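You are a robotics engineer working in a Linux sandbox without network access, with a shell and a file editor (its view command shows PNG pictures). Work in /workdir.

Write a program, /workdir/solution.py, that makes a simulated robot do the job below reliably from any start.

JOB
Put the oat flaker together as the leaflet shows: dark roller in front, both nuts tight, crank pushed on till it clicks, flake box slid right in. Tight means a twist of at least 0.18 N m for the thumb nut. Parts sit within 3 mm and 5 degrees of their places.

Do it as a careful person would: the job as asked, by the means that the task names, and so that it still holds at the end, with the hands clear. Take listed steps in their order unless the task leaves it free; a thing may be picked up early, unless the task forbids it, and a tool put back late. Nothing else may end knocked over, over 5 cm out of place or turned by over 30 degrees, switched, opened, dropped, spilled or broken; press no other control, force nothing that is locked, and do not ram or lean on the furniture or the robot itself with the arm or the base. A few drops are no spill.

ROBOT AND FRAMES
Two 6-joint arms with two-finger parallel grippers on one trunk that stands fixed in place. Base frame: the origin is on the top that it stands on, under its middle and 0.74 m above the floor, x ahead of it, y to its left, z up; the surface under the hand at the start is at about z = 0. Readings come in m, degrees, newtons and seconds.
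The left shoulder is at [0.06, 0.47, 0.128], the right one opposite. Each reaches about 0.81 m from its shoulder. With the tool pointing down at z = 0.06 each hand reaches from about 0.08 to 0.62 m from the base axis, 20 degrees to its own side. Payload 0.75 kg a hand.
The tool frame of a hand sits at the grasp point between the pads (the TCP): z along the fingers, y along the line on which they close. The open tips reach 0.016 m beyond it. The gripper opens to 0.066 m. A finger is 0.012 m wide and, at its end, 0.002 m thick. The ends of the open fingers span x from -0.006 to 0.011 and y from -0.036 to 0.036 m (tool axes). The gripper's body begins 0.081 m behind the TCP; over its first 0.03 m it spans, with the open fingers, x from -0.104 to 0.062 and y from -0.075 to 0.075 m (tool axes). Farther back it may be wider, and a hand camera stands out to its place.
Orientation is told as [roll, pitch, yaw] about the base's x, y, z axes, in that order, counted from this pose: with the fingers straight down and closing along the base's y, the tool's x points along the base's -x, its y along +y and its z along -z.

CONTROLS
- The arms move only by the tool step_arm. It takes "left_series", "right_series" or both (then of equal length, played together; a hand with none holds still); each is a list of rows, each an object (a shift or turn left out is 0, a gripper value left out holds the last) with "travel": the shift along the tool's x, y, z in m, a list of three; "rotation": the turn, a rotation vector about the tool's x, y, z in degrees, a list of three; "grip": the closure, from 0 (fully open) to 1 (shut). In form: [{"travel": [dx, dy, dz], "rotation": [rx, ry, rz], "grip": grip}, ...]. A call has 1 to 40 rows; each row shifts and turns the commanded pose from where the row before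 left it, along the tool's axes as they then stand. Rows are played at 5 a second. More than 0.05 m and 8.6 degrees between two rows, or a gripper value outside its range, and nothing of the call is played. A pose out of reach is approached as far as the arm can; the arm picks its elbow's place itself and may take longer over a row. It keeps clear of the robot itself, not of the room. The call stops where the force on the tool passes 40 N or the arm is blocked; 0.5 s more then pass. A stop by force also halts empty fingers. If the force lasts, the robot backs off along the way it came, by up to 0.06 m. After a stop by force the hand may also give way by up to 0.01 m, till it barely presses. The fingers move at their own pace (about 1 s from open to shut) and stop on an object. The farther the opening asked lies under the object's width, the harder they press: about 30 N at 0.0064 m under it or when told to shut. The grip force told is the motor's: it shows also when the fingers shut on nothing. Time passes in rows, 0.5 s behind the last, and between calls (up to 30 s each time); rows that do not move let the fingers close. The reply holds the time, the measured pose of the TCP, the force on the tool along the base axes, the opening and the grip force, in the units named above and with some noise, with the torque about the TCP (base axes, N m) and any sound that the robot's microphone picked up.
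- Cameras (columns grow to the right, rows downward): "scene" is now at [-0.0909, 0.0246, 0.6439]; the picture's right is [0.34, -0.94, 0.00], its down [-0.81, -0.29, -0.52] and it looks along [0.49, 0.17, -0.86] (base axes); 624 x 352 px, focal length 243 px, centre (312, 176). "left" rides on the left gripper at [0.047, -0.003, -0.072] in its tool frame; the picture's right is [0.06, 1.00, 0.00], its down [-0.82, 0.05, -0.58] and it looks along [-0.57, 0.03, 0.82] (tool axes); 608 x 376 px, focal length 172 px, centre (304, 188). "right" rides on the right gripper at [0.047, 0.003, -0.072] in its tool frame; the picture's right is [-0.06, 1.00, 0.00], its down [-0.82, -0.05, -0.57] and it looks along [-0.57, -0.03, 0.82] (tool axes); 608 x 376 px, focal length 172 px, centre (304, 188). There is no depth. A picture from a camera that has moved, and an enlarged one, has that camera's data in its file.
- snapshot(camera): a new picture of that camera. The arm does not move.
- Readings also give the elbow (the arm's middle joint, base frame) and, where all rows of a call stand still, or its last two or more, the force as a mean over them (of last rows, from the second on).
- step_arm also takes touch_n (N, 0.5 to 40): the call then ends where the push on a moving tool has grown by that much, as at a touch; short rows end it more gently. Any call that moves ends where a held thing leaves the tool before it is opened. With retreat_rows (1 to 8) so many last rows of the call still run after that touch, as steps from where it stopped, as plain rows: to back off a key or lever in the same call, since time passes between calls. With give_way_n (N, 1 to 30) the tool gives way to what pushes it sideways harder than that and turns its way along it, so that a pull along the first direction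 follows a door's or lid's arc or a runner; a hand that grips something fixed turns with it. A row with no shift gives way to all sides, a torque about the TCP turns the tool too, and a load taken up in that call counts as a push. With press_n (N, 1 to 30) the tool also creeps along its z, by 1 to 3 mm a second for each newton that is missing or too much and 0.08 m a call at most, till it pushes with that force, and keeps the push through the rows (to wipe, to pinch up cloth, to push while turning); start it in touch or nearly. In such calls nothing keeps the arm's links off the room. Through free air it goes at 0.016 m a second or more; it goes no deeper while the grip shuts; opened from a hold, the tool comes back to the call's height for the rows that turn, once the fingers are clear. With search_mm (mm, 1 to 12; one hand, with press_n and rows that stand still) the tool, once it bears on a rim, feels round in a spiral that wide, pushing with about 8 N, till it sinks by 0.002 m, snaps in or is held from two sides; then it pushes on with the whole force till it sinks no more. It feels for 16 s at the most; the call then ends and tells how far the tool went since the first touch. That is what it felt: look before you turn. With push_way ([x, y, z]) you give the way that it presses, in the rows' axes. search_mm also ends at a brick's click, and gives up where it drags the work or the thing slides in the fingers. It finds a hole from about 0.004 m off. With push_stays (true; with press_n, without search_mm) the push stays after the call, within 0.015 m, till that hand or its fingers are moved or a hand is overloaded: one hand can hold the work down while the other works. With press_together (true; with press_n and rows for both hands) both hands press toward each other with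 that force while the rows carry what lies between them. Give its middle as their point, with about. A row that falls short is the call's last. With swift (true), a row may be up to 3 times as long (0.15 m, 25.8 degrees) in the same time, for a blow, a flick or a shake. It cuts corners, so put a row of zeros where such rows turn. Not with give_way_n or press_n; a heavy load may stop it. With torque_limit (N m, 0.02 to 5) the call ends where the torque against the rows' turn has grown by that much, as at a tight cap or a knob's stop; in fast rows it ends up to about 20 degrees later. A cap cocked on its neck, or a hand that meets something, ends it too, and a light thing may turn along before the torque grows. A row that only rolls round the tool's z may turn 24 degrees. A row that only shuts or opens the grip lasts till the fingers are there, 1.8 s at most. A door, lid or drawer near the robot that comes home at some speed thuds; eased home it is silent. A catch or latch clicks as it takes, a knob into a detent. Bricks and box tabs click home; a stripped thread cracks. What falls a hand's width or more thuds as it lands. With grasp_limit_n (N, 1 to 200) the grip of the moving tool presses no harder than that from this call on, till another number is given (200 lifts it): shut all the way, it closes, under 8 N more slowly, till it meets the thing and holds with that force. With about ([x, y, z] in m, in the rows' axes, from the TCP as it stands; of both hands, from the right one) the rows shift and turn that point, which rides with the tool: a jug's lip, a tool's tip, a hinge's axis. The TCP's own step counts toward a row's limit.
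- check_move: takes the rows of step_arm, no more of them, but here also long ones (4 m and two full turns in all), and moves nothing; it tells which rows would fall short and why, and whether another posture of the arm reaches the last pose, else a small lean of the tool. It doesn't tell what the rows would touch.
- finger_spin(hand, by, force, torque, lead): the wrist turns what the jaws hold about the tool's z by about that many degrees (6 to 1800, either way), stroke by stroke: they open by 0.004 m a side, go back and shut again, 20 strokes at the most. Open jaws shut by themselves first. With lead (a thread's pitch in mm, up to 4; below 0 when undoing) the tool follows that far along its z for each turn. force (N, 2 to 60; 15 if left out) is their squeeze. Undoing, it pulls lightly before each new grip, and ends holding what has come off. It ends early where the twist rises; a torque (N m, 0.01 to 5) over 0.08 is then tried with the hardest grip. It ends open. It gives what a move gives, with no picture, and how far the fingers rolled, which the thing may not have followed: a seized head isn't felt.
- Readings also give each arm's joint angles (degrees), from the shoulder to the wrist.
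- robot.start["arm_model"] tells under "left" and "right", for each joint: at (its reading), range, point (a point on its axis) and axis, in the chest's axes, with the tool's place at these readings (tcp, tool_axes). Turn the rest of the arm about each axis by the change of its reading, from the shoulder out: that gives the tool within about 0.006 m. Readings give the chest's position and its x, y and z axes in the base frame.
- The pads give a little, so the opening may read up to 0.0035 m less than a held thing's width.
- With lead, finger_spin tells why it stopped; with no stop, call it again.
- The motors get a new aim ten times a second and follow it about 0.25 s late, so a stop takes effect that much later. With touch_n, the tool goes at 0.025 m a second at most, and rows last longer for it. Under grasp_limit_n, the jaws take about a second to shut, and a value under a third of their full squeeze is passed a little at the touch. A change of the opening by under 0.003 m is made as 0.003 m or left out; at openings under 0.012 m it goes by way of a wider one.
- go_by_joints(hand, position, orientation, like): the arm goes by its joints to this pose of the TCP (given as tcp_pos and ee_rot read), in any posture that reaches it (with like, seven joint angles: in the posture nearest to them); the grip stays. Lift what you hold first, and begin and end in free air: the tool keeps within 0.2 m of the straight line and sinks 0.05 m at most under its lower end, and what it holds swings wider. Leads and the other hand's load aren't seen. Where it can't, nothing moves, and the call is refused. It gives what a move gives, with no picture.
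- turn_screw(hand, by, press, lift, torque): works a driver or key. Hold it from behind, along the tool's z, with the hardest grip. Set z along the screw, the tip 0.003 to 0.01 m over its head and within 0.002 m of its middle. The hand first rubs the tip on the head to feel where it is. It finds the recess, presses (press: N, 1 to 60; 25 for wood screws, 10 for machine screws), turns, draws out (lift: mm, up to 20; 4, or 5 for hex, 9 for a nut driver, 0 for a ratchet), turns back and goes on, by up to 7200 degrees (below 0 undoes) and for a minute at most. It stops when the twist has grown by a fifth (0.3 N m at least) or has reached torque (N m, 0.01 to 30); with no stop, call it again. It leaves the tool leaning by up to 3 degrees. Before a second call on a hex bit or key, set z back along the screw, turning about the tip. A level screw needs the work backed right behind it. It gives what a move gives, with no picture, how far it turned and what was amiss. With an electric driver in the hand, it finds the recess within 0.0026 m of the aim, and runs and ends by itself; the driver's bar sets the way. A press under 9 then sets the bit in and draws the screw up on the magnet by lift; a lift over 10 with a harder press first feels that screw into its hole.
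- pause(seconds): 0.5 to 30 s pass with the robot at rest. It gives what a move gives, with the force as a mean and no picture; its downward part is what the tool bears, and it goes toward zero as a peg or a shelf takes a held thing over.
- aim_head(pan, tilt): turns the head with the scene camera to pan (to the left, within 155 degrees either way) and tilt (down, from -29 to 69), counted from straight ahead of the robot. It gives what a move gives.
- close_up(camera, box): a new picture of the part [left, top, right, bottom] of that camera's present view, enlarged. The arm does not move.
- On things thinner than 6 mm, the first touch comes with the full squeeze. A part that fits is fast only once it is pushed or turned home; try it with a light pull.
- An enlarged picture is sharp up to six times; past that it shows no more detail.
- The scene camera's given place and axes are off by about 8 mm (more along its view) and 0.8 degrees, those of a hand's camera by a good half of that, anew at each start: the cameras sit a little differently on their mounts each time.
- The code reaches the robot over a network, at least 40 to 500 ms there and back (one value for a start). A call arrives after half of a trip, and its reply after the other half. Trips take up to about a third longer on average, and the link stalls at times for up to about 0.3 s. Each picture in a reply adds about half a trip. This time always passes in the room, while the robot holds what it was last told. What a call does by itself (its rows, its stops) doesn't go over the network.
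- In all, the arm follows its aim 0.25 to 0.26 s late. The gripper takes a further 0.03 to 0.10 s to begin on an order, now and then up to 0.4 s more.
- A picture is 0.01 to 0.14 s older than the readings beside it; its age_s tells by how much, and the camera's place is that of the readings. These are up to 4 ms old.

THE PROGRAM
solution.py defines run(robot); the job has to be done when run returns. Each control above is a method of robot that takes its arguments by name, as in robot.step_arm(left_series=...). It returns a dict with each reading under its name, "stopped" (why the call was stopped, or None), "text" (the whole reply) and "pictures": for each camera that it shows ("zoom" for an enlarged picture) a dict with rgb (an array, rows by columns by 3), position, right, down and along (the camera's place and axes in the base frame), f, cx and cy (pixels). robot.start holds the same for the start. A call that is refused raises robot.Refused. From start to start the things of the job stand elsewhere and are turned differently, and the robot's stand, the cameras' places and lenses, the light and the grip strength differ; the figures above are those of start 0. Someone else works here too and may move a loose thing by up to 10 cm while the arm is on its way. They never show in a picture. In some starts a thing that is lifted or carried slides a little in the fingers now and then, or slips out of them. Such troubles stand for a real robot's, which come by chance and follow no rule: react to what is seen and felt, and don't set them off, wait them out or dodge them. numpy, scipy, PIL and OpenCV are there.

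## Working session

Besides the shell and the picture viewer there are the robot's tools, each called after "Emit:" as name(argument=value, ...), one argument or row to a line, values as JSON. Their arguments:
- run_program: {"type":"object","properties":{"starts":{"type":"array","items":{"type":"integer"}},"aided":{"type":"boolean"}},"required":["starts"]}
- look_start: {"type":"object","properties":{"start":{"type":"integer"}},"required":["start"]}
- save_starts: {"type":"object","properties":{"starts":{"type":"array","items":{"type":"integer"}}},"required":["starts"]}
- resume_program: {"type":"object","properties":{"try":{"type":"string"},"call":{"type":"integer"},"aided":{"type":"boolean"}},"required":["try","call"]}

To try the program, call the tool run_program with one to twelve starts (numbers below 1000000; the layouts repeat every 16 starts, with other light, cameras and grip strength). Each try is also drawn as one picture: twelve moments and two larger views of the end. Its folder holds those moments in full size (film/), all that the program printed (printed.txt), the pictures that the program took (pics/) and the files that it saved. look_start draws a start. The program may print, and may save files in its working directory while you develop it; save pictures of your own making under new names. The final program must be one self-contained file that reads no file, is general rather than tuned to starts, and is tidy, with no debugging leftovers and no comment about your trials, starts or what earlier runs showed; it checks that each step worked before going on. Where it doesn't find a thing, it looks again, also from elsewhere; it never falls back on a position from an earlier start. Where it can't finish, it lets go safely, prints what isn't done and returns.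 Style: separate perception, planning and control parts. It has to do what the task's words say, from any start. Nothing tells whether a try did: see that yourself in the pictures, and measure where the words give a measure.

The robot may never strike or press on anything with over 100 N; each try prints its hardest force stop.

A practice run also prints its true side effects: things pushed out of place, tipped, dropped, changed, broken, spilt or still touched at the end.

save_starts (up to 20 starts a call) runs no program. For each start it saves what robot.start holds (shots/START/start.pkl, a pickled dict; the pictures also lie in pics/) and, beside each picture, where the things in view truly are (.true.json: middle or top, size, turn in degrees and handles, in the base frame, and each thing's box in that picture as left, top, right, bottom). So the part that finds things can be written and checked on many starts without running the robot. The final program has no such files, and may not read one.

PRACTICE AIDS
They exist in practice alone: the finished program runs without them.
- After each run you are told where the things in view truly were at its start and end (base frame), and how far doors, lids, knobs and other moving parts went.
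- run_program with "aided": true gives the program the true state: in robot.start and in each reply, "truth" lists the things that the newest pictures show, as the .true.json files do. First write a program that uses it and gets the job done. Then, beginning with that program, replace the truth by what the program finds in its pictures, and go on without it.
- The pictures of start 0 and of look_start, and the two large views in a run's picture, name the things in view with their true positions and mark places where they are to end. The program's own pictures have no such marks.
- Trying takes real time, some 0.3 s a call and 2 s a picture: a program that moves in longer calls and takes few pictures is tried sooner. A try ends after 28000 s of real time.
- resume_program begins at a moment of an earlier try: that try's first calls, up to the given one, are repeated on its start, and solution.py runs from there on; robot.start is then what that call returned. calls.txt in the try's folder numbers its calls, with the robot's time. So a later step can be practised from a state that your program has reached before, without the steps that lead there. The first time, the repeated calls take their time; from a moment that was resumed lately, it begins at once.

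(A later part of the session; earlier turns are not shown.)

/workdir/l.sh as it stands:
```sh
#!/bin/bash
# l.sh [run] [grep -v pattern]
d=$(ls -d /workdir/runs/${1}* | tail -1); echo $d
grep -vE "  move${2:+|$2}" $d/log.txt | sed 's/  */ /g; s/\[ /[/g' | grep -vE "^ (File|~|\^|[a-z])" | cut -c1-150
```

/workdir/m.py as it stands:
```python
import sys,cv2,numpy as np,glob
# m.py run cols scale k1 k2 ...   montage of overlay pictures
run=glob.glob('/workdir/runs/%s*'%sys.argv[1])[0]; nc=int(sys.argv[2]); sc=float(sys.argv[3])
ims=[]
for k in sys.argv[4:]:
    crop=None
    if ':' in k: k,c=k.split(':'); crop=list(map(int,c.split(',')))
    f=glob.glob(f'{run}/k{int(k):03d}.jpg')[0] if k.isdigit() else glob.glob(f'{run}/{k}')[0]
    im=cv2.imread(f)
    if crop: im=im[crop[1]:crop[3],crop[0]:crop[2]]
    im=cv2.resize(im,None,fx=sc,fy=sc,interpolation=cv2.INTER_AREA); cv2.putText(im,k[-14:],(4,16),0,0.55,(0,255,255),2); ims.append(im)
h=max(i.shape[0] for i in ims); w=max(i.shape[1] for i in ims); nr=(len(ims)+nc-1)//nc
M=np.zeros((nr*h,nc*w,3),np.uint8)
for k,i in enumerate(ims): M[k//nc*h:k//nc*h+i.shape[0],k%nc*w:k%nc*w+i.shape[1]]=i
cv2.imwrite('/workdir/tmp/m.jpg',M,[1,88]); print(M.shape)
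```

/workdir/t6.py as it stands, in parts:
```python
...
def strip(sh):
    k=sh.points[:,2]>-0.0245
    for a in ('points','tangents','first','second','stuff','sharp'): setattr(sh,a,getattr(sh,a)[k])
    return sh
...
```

View /workdir/tmp/m.jpg

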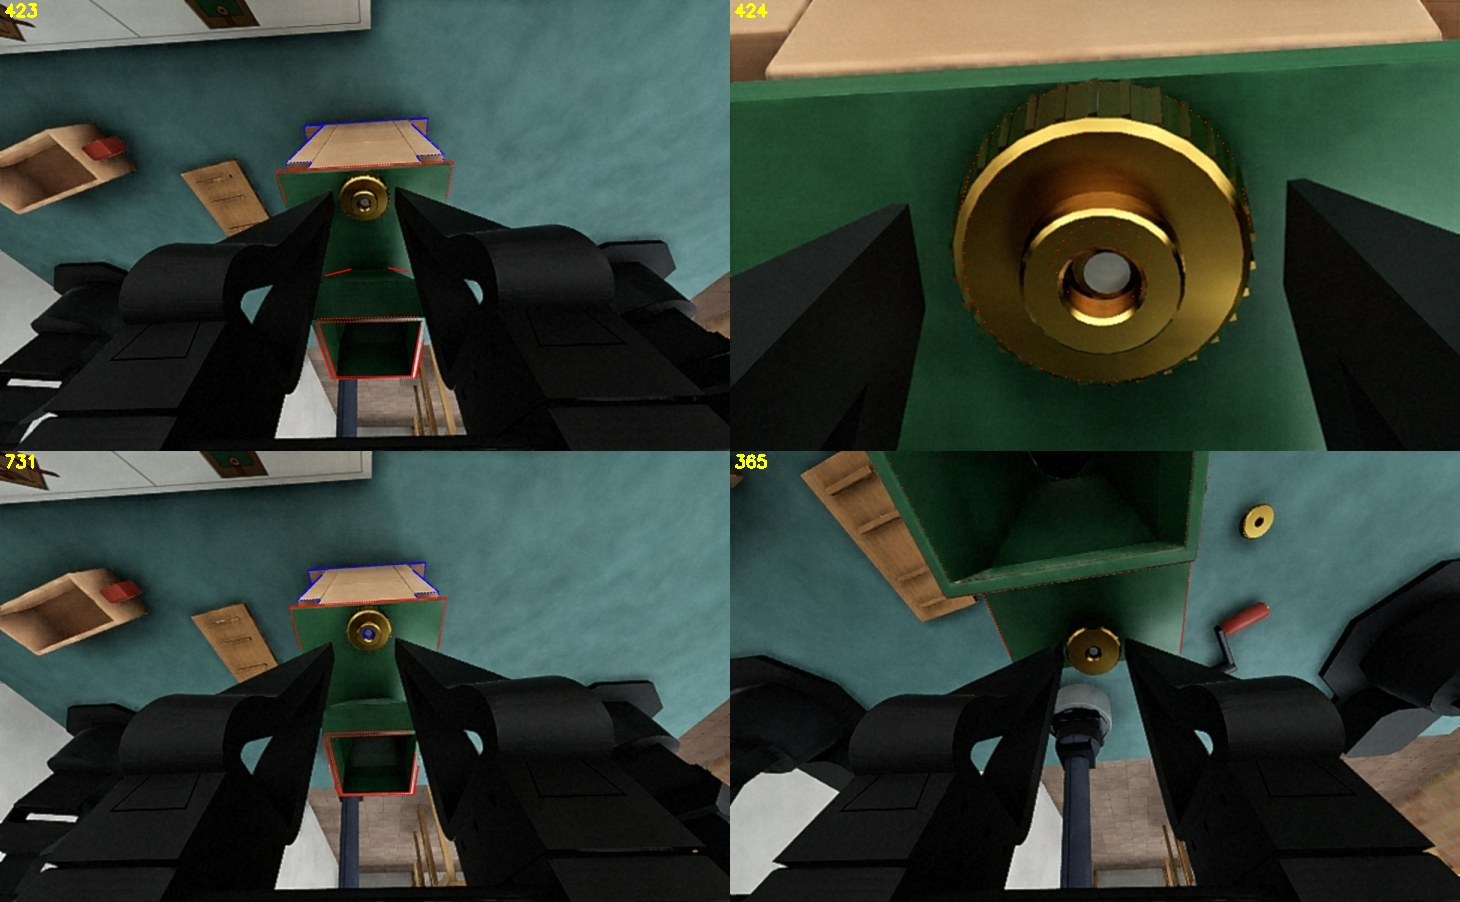

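```bash
cd /workdir && sed -i "s#    f=glob.glob(f'{run}/k{int(k):03d}.jpg')\[0\] if k.isdigit() else#    f=next(g for d in range(9) for g in glob.glob(f'{run}/k{int(k)+d:03d}.jpg')) if k.isdigit() else#" m.py && cat > nuts.py <<'E'
import sys,re,glob,numpy as np
for r in sys.argv[1:]:
  for d in sorted(glob.glob('runs/%s*'%r)):
    print(d); acc=[]; n=0; firm=[]
    def flush():
        global acc
        if acc:
            a=np.array(acc); print('     %2d strokes tw %.2f w %.1f'%(len(a),*np.median(a[:,:2],0)),'err',np.round(np.mean(a[:,2:5],0),1),end=''); acc=[]
    for l in open(d+'/log.txt'):
        w=l.replace('[',' ').replace(']',' ').replace('|',' ').split()
        if len(w)<3: continue
        if w[2]=='PLAN' and w[4]=='nut' and w[-1]=='direct': print('  ',' '.join(w[:7]))
        elif w[2]=='stroke' and w[4]=='w': acc.append([float(w[3])]+[float(x) for x in w[5:9]])
        elif w[2]=='nut': flush(); print('   -> h',w[-1],'(%s)'%w[9],' '.join(firm)); firm=[]
        elif w[2]=='firm': pk=w[-1]; tw=w[3]
        elif w[2]=='opened': firm.append('%s/%s/%s'%(tw,pk,w[3]))
        elif w[2]=='regain': acc and flush(); print(' regain',end='')
        elif w[2]=='TROUBLE' and 'nut' in l: print(l.strip())
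E
python nuts.py 044_start33 044_start35 044_start37 044_start38 044_start39 | cut -c1-170
```

```text
runs/044_start33
   226 312 PLAN first nut left 2.1
   -> h 7.30 (0.87) 
     12 strokes tw 0.04 w 24.8 err [ 0.4 -0.6 -0.4]   -> h 4.71 (0.92) 
     12 strokes tw 0.03 w 24.6 err [ 0.3 -0.6  2.2]   -> h 3.76 (0.80) 
     12 strokes tw 0.04 w 24.6 err [ 0.8 -0.8  0.7]   -> h 2.24 (0.79) 
     12 strokes tw 0.04 w 24.6 err [ 1.  -0.8 -0. ]   -> h 0.40 (0.90) 
      2 strokes tw 0.05 w 24.1 err [ 0.4 -1.3  1.8]   -> h 0.46 (0.88) 0.37/0.32/0.04
   325 536 PLAN second nut left 10.3
   -> h 6.28 (0.98) 
     12 strokes tw 0.11 w 24.8 err [-0.1 -1.   1.4]   -> h 5.07 (1.00) 
     12 strokes tw 0.11 w 24.8 err [ 0.2 -0.7 -0.3]   -> h 3.86 (1.00) 
     12 strokes tw 0.11 w 24.8 err [ 0.3 -0.7  0. ]   -> h 2.89 (0.99) 
     12 strokes tw 0.11 w 24.8 err [ 0.5 -0.6 -0.4]   -> h 1.61 (0.99) 
      4 strokes tw 0.11 w 24.8 err [ 0.3 -0.6  0.7]   -> h 1.07 (1.00) 
      4 strokes tw 0.10 w 24.8 err [-0.2 -1.3  1. ]   -> h 0.78 (0.98) 
      4 strokes tw 0.10 w 24.8 err [ 0.2 -0.6  0.3]   -> h 0.41 (1.00) 
      2 strokes tw 0.08 w 25.6 err [-0.2  0.7  0.2]   -> h 0.46 (0.98) 0.41/0.30/0.02
runs/044_start35
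   191 284 PLAN first nut right 2.1
   -> h 5.91 (0.75) 
     12 strokes tw 0.04 w 24.6 err [0.8 1.  0.2]   -> h 4.77 (0.87) 
     12 strokes tw 0.04 w 24.5 err [0.4 1.3 0.2]   -> h 3.41 (0.82) 
     12 strokes tw 0.08 w 24.3 err [ 0.5  1.4 -0.1]   -> h 2.14 (0.84) 
     12 strokes tw 0.06 w 24.3 err [0.3 1.3 0.2]   -> h 0.74 (0.78) 
      4 strokes tw 0.07 w 24.3 err [-0.6  1.7  1.5]   -> h 0.32 (0.86) 
      5 strokes tw 0.05 w 24.3 err [-0.5  1.1  1.5]   -> h 0.06 (0.83) 0.41/0.36/-0.05
   306 551 PLAN second nut right 3.0
   -> h 6.41 (0.80) 
     12 strokes tw 0.05 w 24.3 err [-0.2  1.4  1.8]   -> h 4.96 (0.84) 
     12 strokes tw 0.07 w 24.3 err [-0.3  1.6 -0. ]   -> h 3.64 (0.84) 
     12 strokes tw 0.07 w 24.3 err [0.2 1.4 0.8]   -> h 2.38 (0.84) 
     12 strokes tw 0.07 w 24.3 err [-0.3  1.6 -0.2]   -> h 1.21 (0.80) 
      4 strokes tw 0.06 w 24.5 err [-0.3  1.6  0.1]   -> h 0.65 (0.71) 
      5 strokes tw -0.02 w 24.6 err [ 1.3 -0.4  1. ]   -> h 0.11 (0.77) 0.07/0.03/-0.02 0.07/0.01/0.01 0.26/0.20/0.03 0.36/0.31/0.03
runs/044_start37
   194 273 PLAN first nut left 5.9
206 296 TROUBLE the first nut is no longer where it was
   212 307 PLAN first nut left 5.7
333 452 TROUBLE the first nut does not go in
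   344 464 PLAN first nut left 6.0
   -> h 5.99 (0.95) 
     12 strokes tw 0.08 w 24.3 err [-1.   2.7  2.2]   -> h 6.16 (0.75) 
     12 strokes tw 0.08 w 24.3 err [-1.3  2.9  1.2]   -> h 5.16 (0.85) 
     12 strokes tw 0.10 w 24.3 err [-1.7  2.4  0.4]   -> h 3.66 (0.78) 
     12 strokes tw 0.07 w 24.3 err [-1.4  2.7  0.8]   -> h 2.45 (0.80) 
     12 strokes tw 0.09 w 24.3 err [-0.9  3.   1.2]   -> h 1.25 (0.77) 
      2 strokes tw 0.05 w 24.3 err [0.3 3.4 1.8]   -> h 0.10 (0.94) 0.38/0.33/0.04
   488 767 PLAN second nut left 2.6
   -> h 6.29 (0.84) 
     12 strokes tw 0.04 w 24.6 err [0.6 2.7 2.8]   -> h 4.98 (0.82) 
     12 strokes tw 0.04 w 24.6 err [0.8 2.3 0.5]   -> h 3.37 (0.85) 
     12 strokes tw 0.04 w 24.6 err [ 1.5  2.  -0.3]   -> h 1.89 (0.88) 
     12 strokes tw 0.04 w 24.6 err [ 0.1  2.8 -0.4]   -> h 0.25 (0.87) 
      2 strokes tw 0.09 w 24.3 err [ 0.5  1.  -1. ]   -> h 0.14 (0.91) 0.35/0.30/0.01
runs/044_start38
   208 283 PLAN first nut left 2.1
   -> h 6.61 (0.84) 
     12 strokes tw 0.04 w 24.8 err [ 0.5  1.3 -0. ]   -> h 5.17 (0.76) 
     12 strokes tw 0.04 w 24.6 err [ 0.9  0.8 -0. ]   -> h 3.60 (0.69) 
     12 strokes tw 0.04 w 24.6 err [ 0.5  1.  -0.3]   -> h 1.94 (0.68) 
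     12 strokes tw 0.05 w 24.6 err [1.  0.8 0.8]   -> h 0.32 (0.67) 
      2 strokes tw 0.18 w 24.0 err [ 4.1 -0.5  3. ] regain      1 strokes tw -0.04 w 24.7 err [ 0.8 -0.5  1.7]   -> h 0.95 (0.76) 0.47/0.42/0.02
   407 621 PLAN second nut left 16.6
   -> h 6.43 (0.98) 
     12 strokes tw 0.15 w 24.8 err [1.  0.7 1.6]   -> h 5.78 (0.95) 
     11 strokes tw 0.16 w 25.1 err [ 0.1 -1.1  2.8] regain      1 strokes tw 0.20 w 24.4 err [ 1.3  0.3 -3.8]   -> h 7.13 (0.64) 
 regain     12 strokes tw 0.12 w 24.7 err [0.7 0.5 1.7]   -> h 6.59 (0.62) 
 regain      2 strokes tw 0.04 w 24.7 err [1.  1.7 5. ] regain      1 strokes tw 0.16 w 24.6 err [ 1.6  1.1 -4.8] regain      9 strokes tw 0.15 w 24.6 err [0.6 0.6 1.3]  
     12 strokes tw 0.16 w 25.0 err [ 0.6 -0.4  0.8]   -> h 4.83 (0.65) 
      3 strokes tw 0.14 w 24.1 err [ 0.2 -0.8  4.8] regain      1 strokes tw 0.19 w 25.5 err [ 0.8 -0.7 -4.7] regain      1 strokes tw 0.10 w 23.8 err [0.3 0.7 6.6] regai
     12 strokes tw 0.12 w 24.9 err [ 0.  -0.8  2.3]   -> h 3.32 (0.67) 
     12 strokes tw 0.13 w 25.0 err [ 0.5 -0.3  2.2]   -> h 2.71 (0.72) 
     12 strokes tw 0.23 w 25.6 err [ 0.6 -0.7  0.1]   -> h 0.55 (0.93) 
      1 strokes tw 0.08 w 23.8 err [-2.5 -5.6  6. ] regain      3 strokes tw 0.23 w 25.6 err [1.  1.6 1.6]   -> h 0.58 (0.97) 0.42/0.38/0.02
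runs/044_start39
   193 314 PLAN first nut left 2.1
   -> h 6.67 (0.90) 
     12 strokes tw 0.04 w 24.9 err [0.2 1.8 0.1]   -> h 4.75 (0.87) 
     12 strokes tw 0.06 w 24.7 err [-0.1  2.   1.6]   -> h 3.32 (0.91) 
     12 strokes tw 0.07 w 24.7 err [-0.8  2.2  0.3]   -> h 1.76 (0.91) 
      4 strokes tw 0.08 w 24.9 err [-0.9  2.2  0.2]   -> h 1.22 (0.90) 
      4 strokes tw 0.08 w 24.8 err [-0.6  2.3  0.3]   -> h 0.72 (0.87) 
      4 strokes tw 0.06 w 24.4 err [0.  2.  0.7]   -> h 0.26 (0.85) 
      4 strokes tw 0.07 w 24.6 err [0.7 1.6 0.9]   -> h 0.36 (0.91) 
      4 strokes tw 0.08 w 24.7 err [ 1.1  1.2 -0.6]   -> h 0.33 (0.84) 
      3 strokes tw 0.06 w 24.7 err [-0.7  2.2 -0.6] regain      1 strokes tw 0.09 w 25.0 err [ 1.2  1.7 -1.7]   -> h 0.28 (0.89) 
      4 strokes tw 0.08 w 25.0 err [ 1.8  1.4 -0.3]   -> h 0.34 (0.85) 
      4 strokes tw 0.10 w 25.0 err [1.8 1.2 0.7]   -> h 0.27 (0.88) 
      4 strokes tw 0.10 w 25.0 err [1.7 1.3 0.5]   -> h 0.29 (0.87) 
      4 strokes tw 0.10 w 25.0 err [1.5 1.2 0.1]   -> h 0.39 (0.89) 
      4 strokes tw 0.09 w 25.0 err [ 1.   1.4 -1. ]   -> h 0.28 (0.90) 
      4 strokes tw 0.11 w 25.0 err [ 0.9  1.5 -0.7]   -> h 0.24 (0.87) 
      4 strokes tw 0.11 w 25.0 err [ 1.   1.3 -0.5]   -> h 0.45 (0.87) 
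      4 strokes tw 0.12 w 25.0 err [ 1.6  1.2 -0.2]   -> h 0.33 (0.86) 
      4 strokes tw 0.11 w 25.0 err [ 2.1  1.2 -0.2]   -> h 0.13 (0.85) 
      4 strokes tw 0.11 w 25.0 err [ 2.1  1.  -0.1]   -> h 0.36 (0.83) 
      4 strokes tw 0.11 w 25.0 err [ 2.1  1.1 -0.6]   -> h 0.40 (0.90) 
      4 strokes tw 0.12 w 25.0 err [ 2.1  1.1 -0.5]   -> h 0.25 (0.87) 
      4 strokes tw 0.09 w 25.0 err [ 2.2  1.  -0.1]   -> h 0.31 (0.89) 
      4 strokes tw 0.11 w 25.0 err [ 1.9  1.2 -0. ]   -> h 0.27 (0.83) 
416 816 TROUBLE the first nut does not run down
      1 strokes tw 0.07 w 25.0 err [ 2.7  0.8 -0.4]   -> h 0.28 (0.91) 
 regain      4 strokes tw 0.11 w 25.0 err [1.  1.6 1.2]   -> h 0.25 (0.85) 
      4 strokes tw 0.11 w 25.0 err [1.2 1.4 0.2]   -> h 0.34 (0.87) 
      4 strokes tw 0.11 w 25.0 err [1.2 1.3 0.4]   -> h 0.30 (0.87) 
      4 strokes tw 0.12 w 25.0 err [0.9 1.5 0.5]   -> h 0.33 (0.89) 
      4 strokes tw 0.12 w 25.1 err [1.1 1.4 0.7]   -> h 0.30 (0.90) 
      4 strokes tw 0.13 w 25.0 err [0.5 1.7 0.2]   -> h 0.34 (0.87) 
      4 strokes tw 0.15 w 25.2 err [ 0.2  1.7 -0.4]   -> h 0.23 (0.93) 
      4 strokes tw 0.10 w 25.2 err [-0.5  2.1 -0.5]   -> h 0.21 (0.89) 
      1 strokes tw 0.33 w 24.7 err [-5.4  4.1 -0.2] regain      1 strokes tw 0.00 w 24.7 err [ 1.1 -0.6 -0.1]   -> h 0.36 (0.89) 0.44/0.36/0.02
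   525 1018 PLAN second nut left 13.0
   -> h 6.86 (0.99) 
     12 strokes tw 0.13 w 25.0 err [1.2 0.2 0.8]   -> h 5.82 (0.98) 
     12 strokes tw 0.13 w 25.0 err [0.9 0.  0.7]   -> h 4.89 (1.00) 
     12 strokes tw 0.14 w 25.0 err [ 0.8 -0.8 -1.4]   -> h 3.95 (1.00) 
     12 strokes tw 0.15 w 25.1 err [ 0.6 -0.8 -0.7]   -> h 3.25 (1.00) 
     12 strokes tw 0.15 w 25.0 err [ 0.8 -0.8 -1.8]   -> h 2.21 (0.99) 
```

```bash
cd /workdir && grep -lE "left the tool" runs/*/log.txt; echo; grep -E "no longer where|gone " runs/04*/log.txt | grep -v "gone flake" | cut -c1-120; echo; grep -E "heard" runs/0[34]*/log.txt | grep -v snap | cut -c1-140 | head; echo; ./l.sh 044_start37 | awk '$1>=194 && $1<=207' | cut -c1-150;  ./l.sh 044_start35 | awk '$1>=501 && $1<=524' | cut -c1-150; python m.py 044_start37 3 0.45 200 203 206
```

```text
runs/025_start4/log.txt
runs/027_start4/log.txt
runs/028_start4/log.txt
runs/044_start41/log.txt

runs/041_start19/log.txt:172 260 TROUBLE the hopper is no longer where it was
runs/044_start37/log.txt:206 296 TROUBLE the first nut is no longer where it was
runs/044_start40/log.txt:135 216 TROUBLE the hopper is no longer where it was

runs/044_start41/log.txt:388 680    !! step_arm heard: thud / stopped in row 5 (right hand): the held thing left the tool; the commanded pos

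194 273 PLAN first nut left 5.9 direct
197 288 spot first nut [0.5 -0.9 1.5 |-0.09 0.10 0.55] 0.79 0.91 115
200 290 spot first nut [-0.7 -0.0 -0.1 | 0.22 0.08 0.28] 0.56 0.93 134
203 293 spot first nut [0.5 0.3 -0.1 | 0.03 0.09 -0.27] 0.45 0.96 134
203 293 at grasp [-2.2 -0.2 -3.3 | 0.44 -0.14 -0.42]
206 296 spot first nut [-0.4 -0.2 -0.0 | 0.07 -0.03 0.92] 0.37 0.96 134
206 296 TROUBLE the first nut is no longer where it was
501 930 CHECKPOINT s8 call 501
501 930 box fitting 22 1
502 930 PLAN flake box left 5.6 direct
505 975 spot flake box [-1.3 0.2 0.7 |-0.01 0.10 -0.14] 0.85 0.91 520
507 977 spot flake box [-0.5 -0.0 0.2 | 0.08 -0.07 0.00] 0.84 0.92 467
509 980 spot flake box [-1.8 -0.8 -0.3 | 0.22 0.05 0.03] 0.78 0.83 452
509 980 at grasp [-1.0 -1.9 -1.1 | 0.32 -0.07 -0.08]
511 982 spot flake box [-1.0 -0.2 0.2 | 0.16 -0.22 0.34] 0.75 0.81 448
511 982 at grasp [0.2 -1.7 0.1 | 0.40 -0.06 0.16]
513 986 spot flake box [-0.3 -0.4 0.0 | 0.18 -0.20 -0.00] 0.77 0.83 448
513 986 at grasp [-0.4 -0.7 0.1 | 0.45 -0.32 0.11]
514 987 closed 57.2 of 58.0
516 989 hold flake box [-0.1 0.8 -0.1 | 0.05 -0.05 -0.20] 0.81 [-0.4 1.0 -0.1 | 0.43 0.04 -0.25] 0.82 447 w 57.2
516 989 TROUBLE there is no free way for the arm
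519 998 sight body [0.0 0.2 -0.3 | 0.11 0.02 -0.00] 1.00 48 
519 998 sight hopper [0.0 0.0 0.0 | 0.00 0.00 0.00] 0.00 0 BAD
519 998 hold flake box [-0.3 0.8 -0.1 | 0.04 0.00 -0.22] 0.79 [-0.4 0.9 -0.1 | 0.37 0.07 -0.26] 0.81 448 w 57.2
520 1001 put down [-0.6 -0.8 -0.3 | 0.03 0.01 -0.02] [-3.2 6.4 26. 0.39 0.02 -0.02]
523 1005 spot flake box [2.9 2.3 0.8 |-0.02 0.05 -0.27] 0.77 0.89 487
523 1005 box fitting 22 1
524 1005 PLAN flake box left 10.6 direct
(338, 1641, 3)
```

View /workdir/tmp/m.jpg

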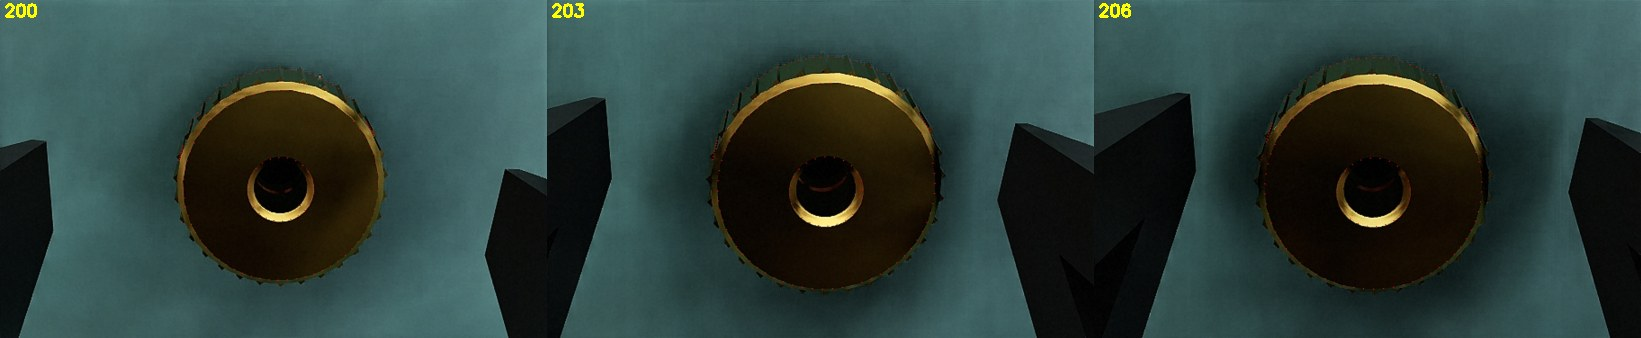

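```bash
cd /workdir && ./l.sh 044_start40 | awk '$1>=126 && $1<=150' | cut -c1-150; ./l.sh 041_start19 | awk '$1>=166 && $1<=180' | cut -c1-150; for r in 025 027 028; do grep -B3 "left the tool" runs/${r}_start4/log.txt | head -5 | cut -c1-170; done
```

```text
126 195 PLAN hopper right 4.8 (130 75 0 90°)
129 205 sight body [4.1 16.4 2.8 | 1.69 -1.15 0.48] 0.86 808 
131 208 sight body [0.8 -0.4 -0.0 | 0.51 0.14 0.33] 0.93 640 
133 213 sight body [-0.6 -0.1 -0.1 | 0.42 0.25 0.23] 0.93 643 
135 216 spot hopper [-1.6 -1.4 0.2 | 0.10 0.06 -0.72] 0.06 0.26 628
135 216 TROUBLE the hopper is no longer where it was
139 221 search hopper [0.85] (434 -210 -0 77°)
139 221 PLAN hopper right 4.7 (130 75 0 90°)
141 226 spot hopper [2.2 1.0 -1.2 |-0.55 0.11 0.56] 0.82 0.91 741
143 229 spot hopper [0.2 0.1 -0.3 |-0.11 0.02 0.00] 0.79 0.93 668
145 232 spot hopper [-0.2 0.6 -0.4 |-0.13 -0.03 0.02] 0.71 0.90 490
145 232 at grasp [-0.9 -0.2 -2.8 |-0.38 -0.07 0.17]
147 236 spot hopper [0.2 -0.2 0.0 |-0.17 -0.15 -0.22] 0.74 0.93 489
147 236 at grasp [-1.0 0.4 -0.2 |-0.36 0.09 0.09]
148 238 closed 55.4 of 56.0
150 240 hold hopper [-0.3 -0.3 -0.9 |-0.09 -0.33 -0.35] 0.92 [-0.3 -0.3 -0.9 |-0.20 -0.37 -0.43] 0.92 479 w 55.4
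166 252 sight body [-0.0 0.1 0.0 | 0.02 0.02 -0.01] 0.97 234 
166 252 hold second keeper [0.8 0.2 1.3 | 0.02 -0.16 0.41] 0.98 [0.8 0.2 1.6 | 0.12 -0.42 0.45] 0.98 142 w 14.8
166 252 down [0.7 1.1 0.8 | 0.34 -0.31 -0.23] [-1. 1.2 15. -0.29 0.31 -0.02]
169 255 sight body [0.0 -0.2 0.2 |-0.02 -0.03 -0.03] 0.95 248 
169 255 examine second keeper [-0.5 0.8 1.5 |-0.25 0.80 -0.09] 1.00 168 col 0.82 1.00
169 255 CHECKPOINT s4 call 169
170 255 PLAN hopper right 0.0 direct
172 260 spot hopper [-8.5 -1.3 0.0 | 0.85 0.14 8.11] -0.01 0.32 623
172 260 TROUBLE the hopper is no longer where it was
176 263 search hopper [0.85] (506 -288 -1 23°)
176 263 PLAN hopper right 0.0 direct
178 267 spot hopper [-0.2 1.7 1.4 | 0.74 0.08 -0.07] 0.74 0.97 640
180 270 spot hopper [0.1 0.1 0.1 | 0.08 0.04 -0.03] 0.75 0.98 638
305 454 CHECKPOINT s22 call 305
306 456 stroke 9 pads [-79.32   1.93 177.72] yaw 157.5 w 24.8 [-0.6   1.8   0.2  -0.01  0.06  0.12] lag -46.94
308 459 stroke 10 pads [-75.42   0.55 177.71] yaw 157.2 w 25.0 [ 0.9   1.3   4.5  -0.04  0.    0.2 ] lag -46.80
310 463    !! step_arm stopped in row 5 (right hand): the held thing left the tool; the commanded pose is now the measured one
413 588   sight hopper [  0.1  -0.1  -0.0 |-0.05  0.01  0.00] 0.99 470 
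414 588   hold second nut [ -0.2  -0.0   3.0 | 0.05 -0.14 -0.05] [ -0.2  -0.0   3.0 | 0.05 -0.14 -0.05] 0.71 76 w 23.6
414 588   hover [ -0.7   0.6  -5.8 |-0.63  0.30  0.17]
415 590    !! step_arm stopped in row 5 (right hand): the held thing left the tool; the commanded pose is now the measured one
415 590    STOP stopped in row 5 (right hand): the held thing left the tool; the commanded pose is now the measured one
424 597 pull [  0.1   0.1  -3.8 | 0.50 -0.57 -0.22] [ -2.     0.2  -15.7    0.11  -0.19  -0.05] [-0.23 -0.1  -1.68  0.3   1.2   0.06]
425 598 pull [  0.0   0.1  -3.7 | 0.13 -0.27 -0.07] [ -3.5    0.   -21.8    0.15  -0.2   -0.04] [-0.23 -0.41 -1.98  0.31  1.29  0.27]
426 600 pull [  0.0  -0.8  -1.9 |-0.32 -0.07 -0.24] [ -2.6    0.6  -21.     0.06  -0.19  -0.03] [-0.24 -0.51 -2.33  0.51  1.31  0.12]
427 600    !! step_arm stopped in row 3 (right hand): the held thing left the tool; the commanded pose is now the measured one
427 600    STOP stopped in row 3 (right hand): the held thing left the tool; the commanded pose is now the measured one
```

```bash
cd /workdir && cat p1m.py; cat p1.py | head -60; cat dev.py; cat src/10_geometry.py | sed -n 1,97p
```

```text
from p1 import *
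def where(T): return '(%.0f %.0f)'%(*(T[:2,3]/MM),)
for i in map(int,sys.argv[1:] or range(16)):
    th=world(i); B=th['body'].pose; th['dark roller'].pose[2,3]=th['pale roller'].pose[2,3]=.026; walls=[WALL_Y,-WALL_Y]; line=''; t0=time.time()
    for n,f in (('dark roller',lambda:roller_fitting(-SLOT_X,8,(0,))),('pale roller',lambda:roller_fitting(SLOT_X,19,(0,180))),('first keeper',lambda:keeper_fitting(walls)),('second keeper',lambda:keeper_fitting(walls)),('hopper',hopper_fitting),('first nut',lambda:NutFitting(-STUD_X)),('second nut',lambda:NutFitting(STUD_X)),('crank',crank_fitting)):
        t=th[n]; line+=' |'+n[:2]+n.split()[-1][0]
        if t.pose is None: continue
        for k in range(3):
            try: p=Planner(arms,t,f(),B,[(STAND,np.eye(4))]+[(o.shape,o.pose) for o in th.values() if o is not t and o.pose is not None]).plan()
            except Trouble as e: line+=' '+str(e); break
            line+=' %s%.0f'%(p.arm.side[0],p.cost)
            if p.spot is None:
                t.pose=B@p.seat
                if 'nut' in n: line+='/%d'%round(lean(p.grasp.tool))
                if 'keeper' in n: walls.remove(round(p.seat[1,3]/MM)); line+='w'*(p.grasp.width>50)
                break
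            t.pose=p.spot
    print(i,'%.0fs'%(time.time()-t0),line,flush=True)
from sv import *
import time
Wd=pickle.load(open('tmp/worlds.pkl','rb'))
class A:
    def __init__(s,st,h): s.side=h; s.linkage=Linkage(st,h); s.gauge=Gauge(s.linkage)
st=pickle.load(open('shots/0/start.pkl','rb')); arms=[A(st,h) for h in HANDS]
def world(i):
    th=make_things(); tp=true_poses(truth(i)); off=[Wd[i]['pale roller'][:3,3]-T[:3,3] for t,T in tp if t.name=='pale roller'][0]*[1,1,0]
    for n,T in Wd[i].items():
        if T is not None: th[n].pose=pose(-off)@T
    th['flake box'].pose=th['flake box'].pose@shift(75)
    for k in ('keeper','nut'):
        L=[T for t,T in tp if t.name=='first '+k]
        if len(L)==2: th['first '+k].pose,th['second '+k].pose=L
    for (j,x,y,a) in ((5,.488,.135,-11),(12,.492,.063,50),(13,.561,.097,-98)):
        if i==j: th['second keeper'].pose=pose([x,y,0])@spin(Z,a+90)
    return th
def lean(T): return np.degrees(np.arccos(min(1,-T[2,2])))
if __name__=='__main__':
  for i in map(int,sys.argv[1:] or range(16)):
    th=world(i); B=th['body'].pose; walls=[WALL_Y,-WALL_Y]; line=''; t0=time.time()
    for n,f in (('dark roller',lambda:roller_fitting(-SLOT_X,10,(0,))),('pale roller',lambda:roller_fitting(SLOT_X,19,(0,180))),('first keeper',lambda:keeper_fitting(walls)),('second keeper',lambda:keeper_fitting(walls)),('hopper',hopper_fitting),('first nut',lambda:nut_fitting(STUD_X)),('second nut',lambda:nut_fitting(-STUD_X))):
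        t=th[n]; line+=' |'+n[:2]+n.split()[-1][0]
        if t.pose is None: continue
        for k in range(3):
            try: p=Planner(arms,t,f(),B,[(STAND,np.eye(4))]+[(o.shape,o.pose) for o in th.values() if o is not t and o.pose is not None]).plan()
            except Trouble as e: line+=' '+str(e); break
            line+=' %s%.1f/%d'%(p.arm.side[0],p.cost,lean(t.pose@p.twin@p.grasp.tool))
            if p.spot is None:
                t.pose=B@p.seat
                if 'keeper' in n: walls.remove(round(p.seat[1,3]/MM)); line+='w'*(p.grasp.width>50)
                break
            t.pose=p.spot
    print(i,'%.0fs'%(time.time()-t0),line)
import glob, json, pickle, sys
for _f in sorted(glob.glob('/workdir/src/*.py')):
    exec(compile(open(_f).read(),_f,'exec'))
np.set_printoptions(precision=4,suppress=True,linewidth=170)
def rawpic(path):
    d=json.load(open(path[:-4]+'.json')); d['rgb']=cv2.imread(path)[:,:,::-1].copy(); return d
def loadpic(path,**k): return Picture(rawpic(path),**k)
def draw(pic,items,scale=2,screens=()):
    im=cv2.resize(pic.rgb[:,:,::-1].astype(np.uint8),None,fx=scale,fy=scale,interpolation=cv2.INTER_CUBIC)
    cols=[(0,0,255),(255,0,255),(0,255,255),(255,128,0),(0,255,0)]
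    for k,(sh,T) in enumerate(items):
        idx=visible_edges(pic,sh,T,screens,most=3000)
        for u,v in (pic.project(apply(T,sh.points[idx]))+0.5)*scale-0.5:
            cv2.circle(im,(int(round(u*16)),int(round(v*16))),12,cols[k%5],-1,cv2.LINE_AA,4)
    return im
def mont(ims,nc,out):
    h=max(i.shape[0] for i in ims); w=max(i.shape[1] for i in ims); nr=(len(ims)+nc-1)//nc
    M=np.zeros((nr*h,nc*w,3),np.uint8)
    for k,i in enumerate(ims): M[k//nc*h:k//nc*h+i.shape[0],k%nc*w:k%nc*w+i.shape[1]]=i
    cv2.imwrite(out,M)
def fmt(tw): return '[%6.1f %6.1f %6.1f | %5.2f %5.2f %5.2f]'%tuple(np.r_[tw[:3]/MM,tw[3:]/DEG])
import functools
import itertools

import cv2
import numpy as np
from scipy.spatial.transform import Rotation

MM = 0.001
DEG = np.pi / 180
X, Y, Z = np.eye(3)
HANDS = ("left", "right")


class Trouble(Exception):
    """A step did not work out."""


class Mishap(Trouble):
    """A thing has moved or slipped, through no fault of the plan."""


# ======================================================================================
# Geometry: poses are 4 x 4 matrices, twists are (shift, rotation vector)
# ======================================================================================

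def turn(vector):
    return Rotation.from_rotvec(vector).as_matrix()


def rotvec(matrix):
    return Rotation.from_matrix(matrix[:3, :3]).as_rotvec()


def pose(place=(0, 0, 0), axes=None):
    T = np.eye(4)
    T[:3, 3] = place
    if axes is not None:
        T[:3, :3] = axes
    return T


def shift(x=0.0, y=0.0, z=0.0):
    """A pure shift, given in millimetres."""
    return pose(np.array([x, y, z], float) * MM)


def spin(axis, degrees):
    return pose(axes=turn(axis * degrees * DEG))


def inv(T):
    return pose(-T[:3, :3].T @ T[:3, 3], T[:3, :3].T)


def apply(T, points):
    return np.asarray(points) @ T[:3, :3].T + T[:3, 3]


def nudge(T, twist):
    """Shift T and turn it about its own origin, both along the outer frame's axes."""
    return pose(T[:3, 3] + twist[:3], turn(twist[3:]) @ T[:3, :3])


def gap(start, end):
    """The twist that nudges start into end."""
    return np.r_[end[:3, 3] - start[:3, 3], rotvec(end[:3, :3] @ start[:3, :3].T)]


def carry(start, end):
    """The matrix that restates a twist about the point start as one about the point end."""
    M = np.eye(6)
    M[:3, 3:] = np.cross(np.eye(3), end - start).T
    return M


def turned(T):
    """The matrix that restates a twist along T's axes as one along the outer frame's."""
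    return np.kron(np.eye(2), T[:3, :3])


def norm(vector):
    return float(np.linalg.norm(vector))


def unit(vector):
    return vector / np.maximum(np.linalg.norm(vector, axis=-1, keepdims=True), 1e-12)


def heading(T):
    """The direction of T's x axis seen from above, in degrees."""
    return np.arctan2(T[1, 0], T[0, 0]) / DEG


def spread(mm, degrees):
    """Standard deviations of a twist."""
    return np.r_[np.ones(3) * mm * MM, np.ones(3) * degrees * DEG]
```

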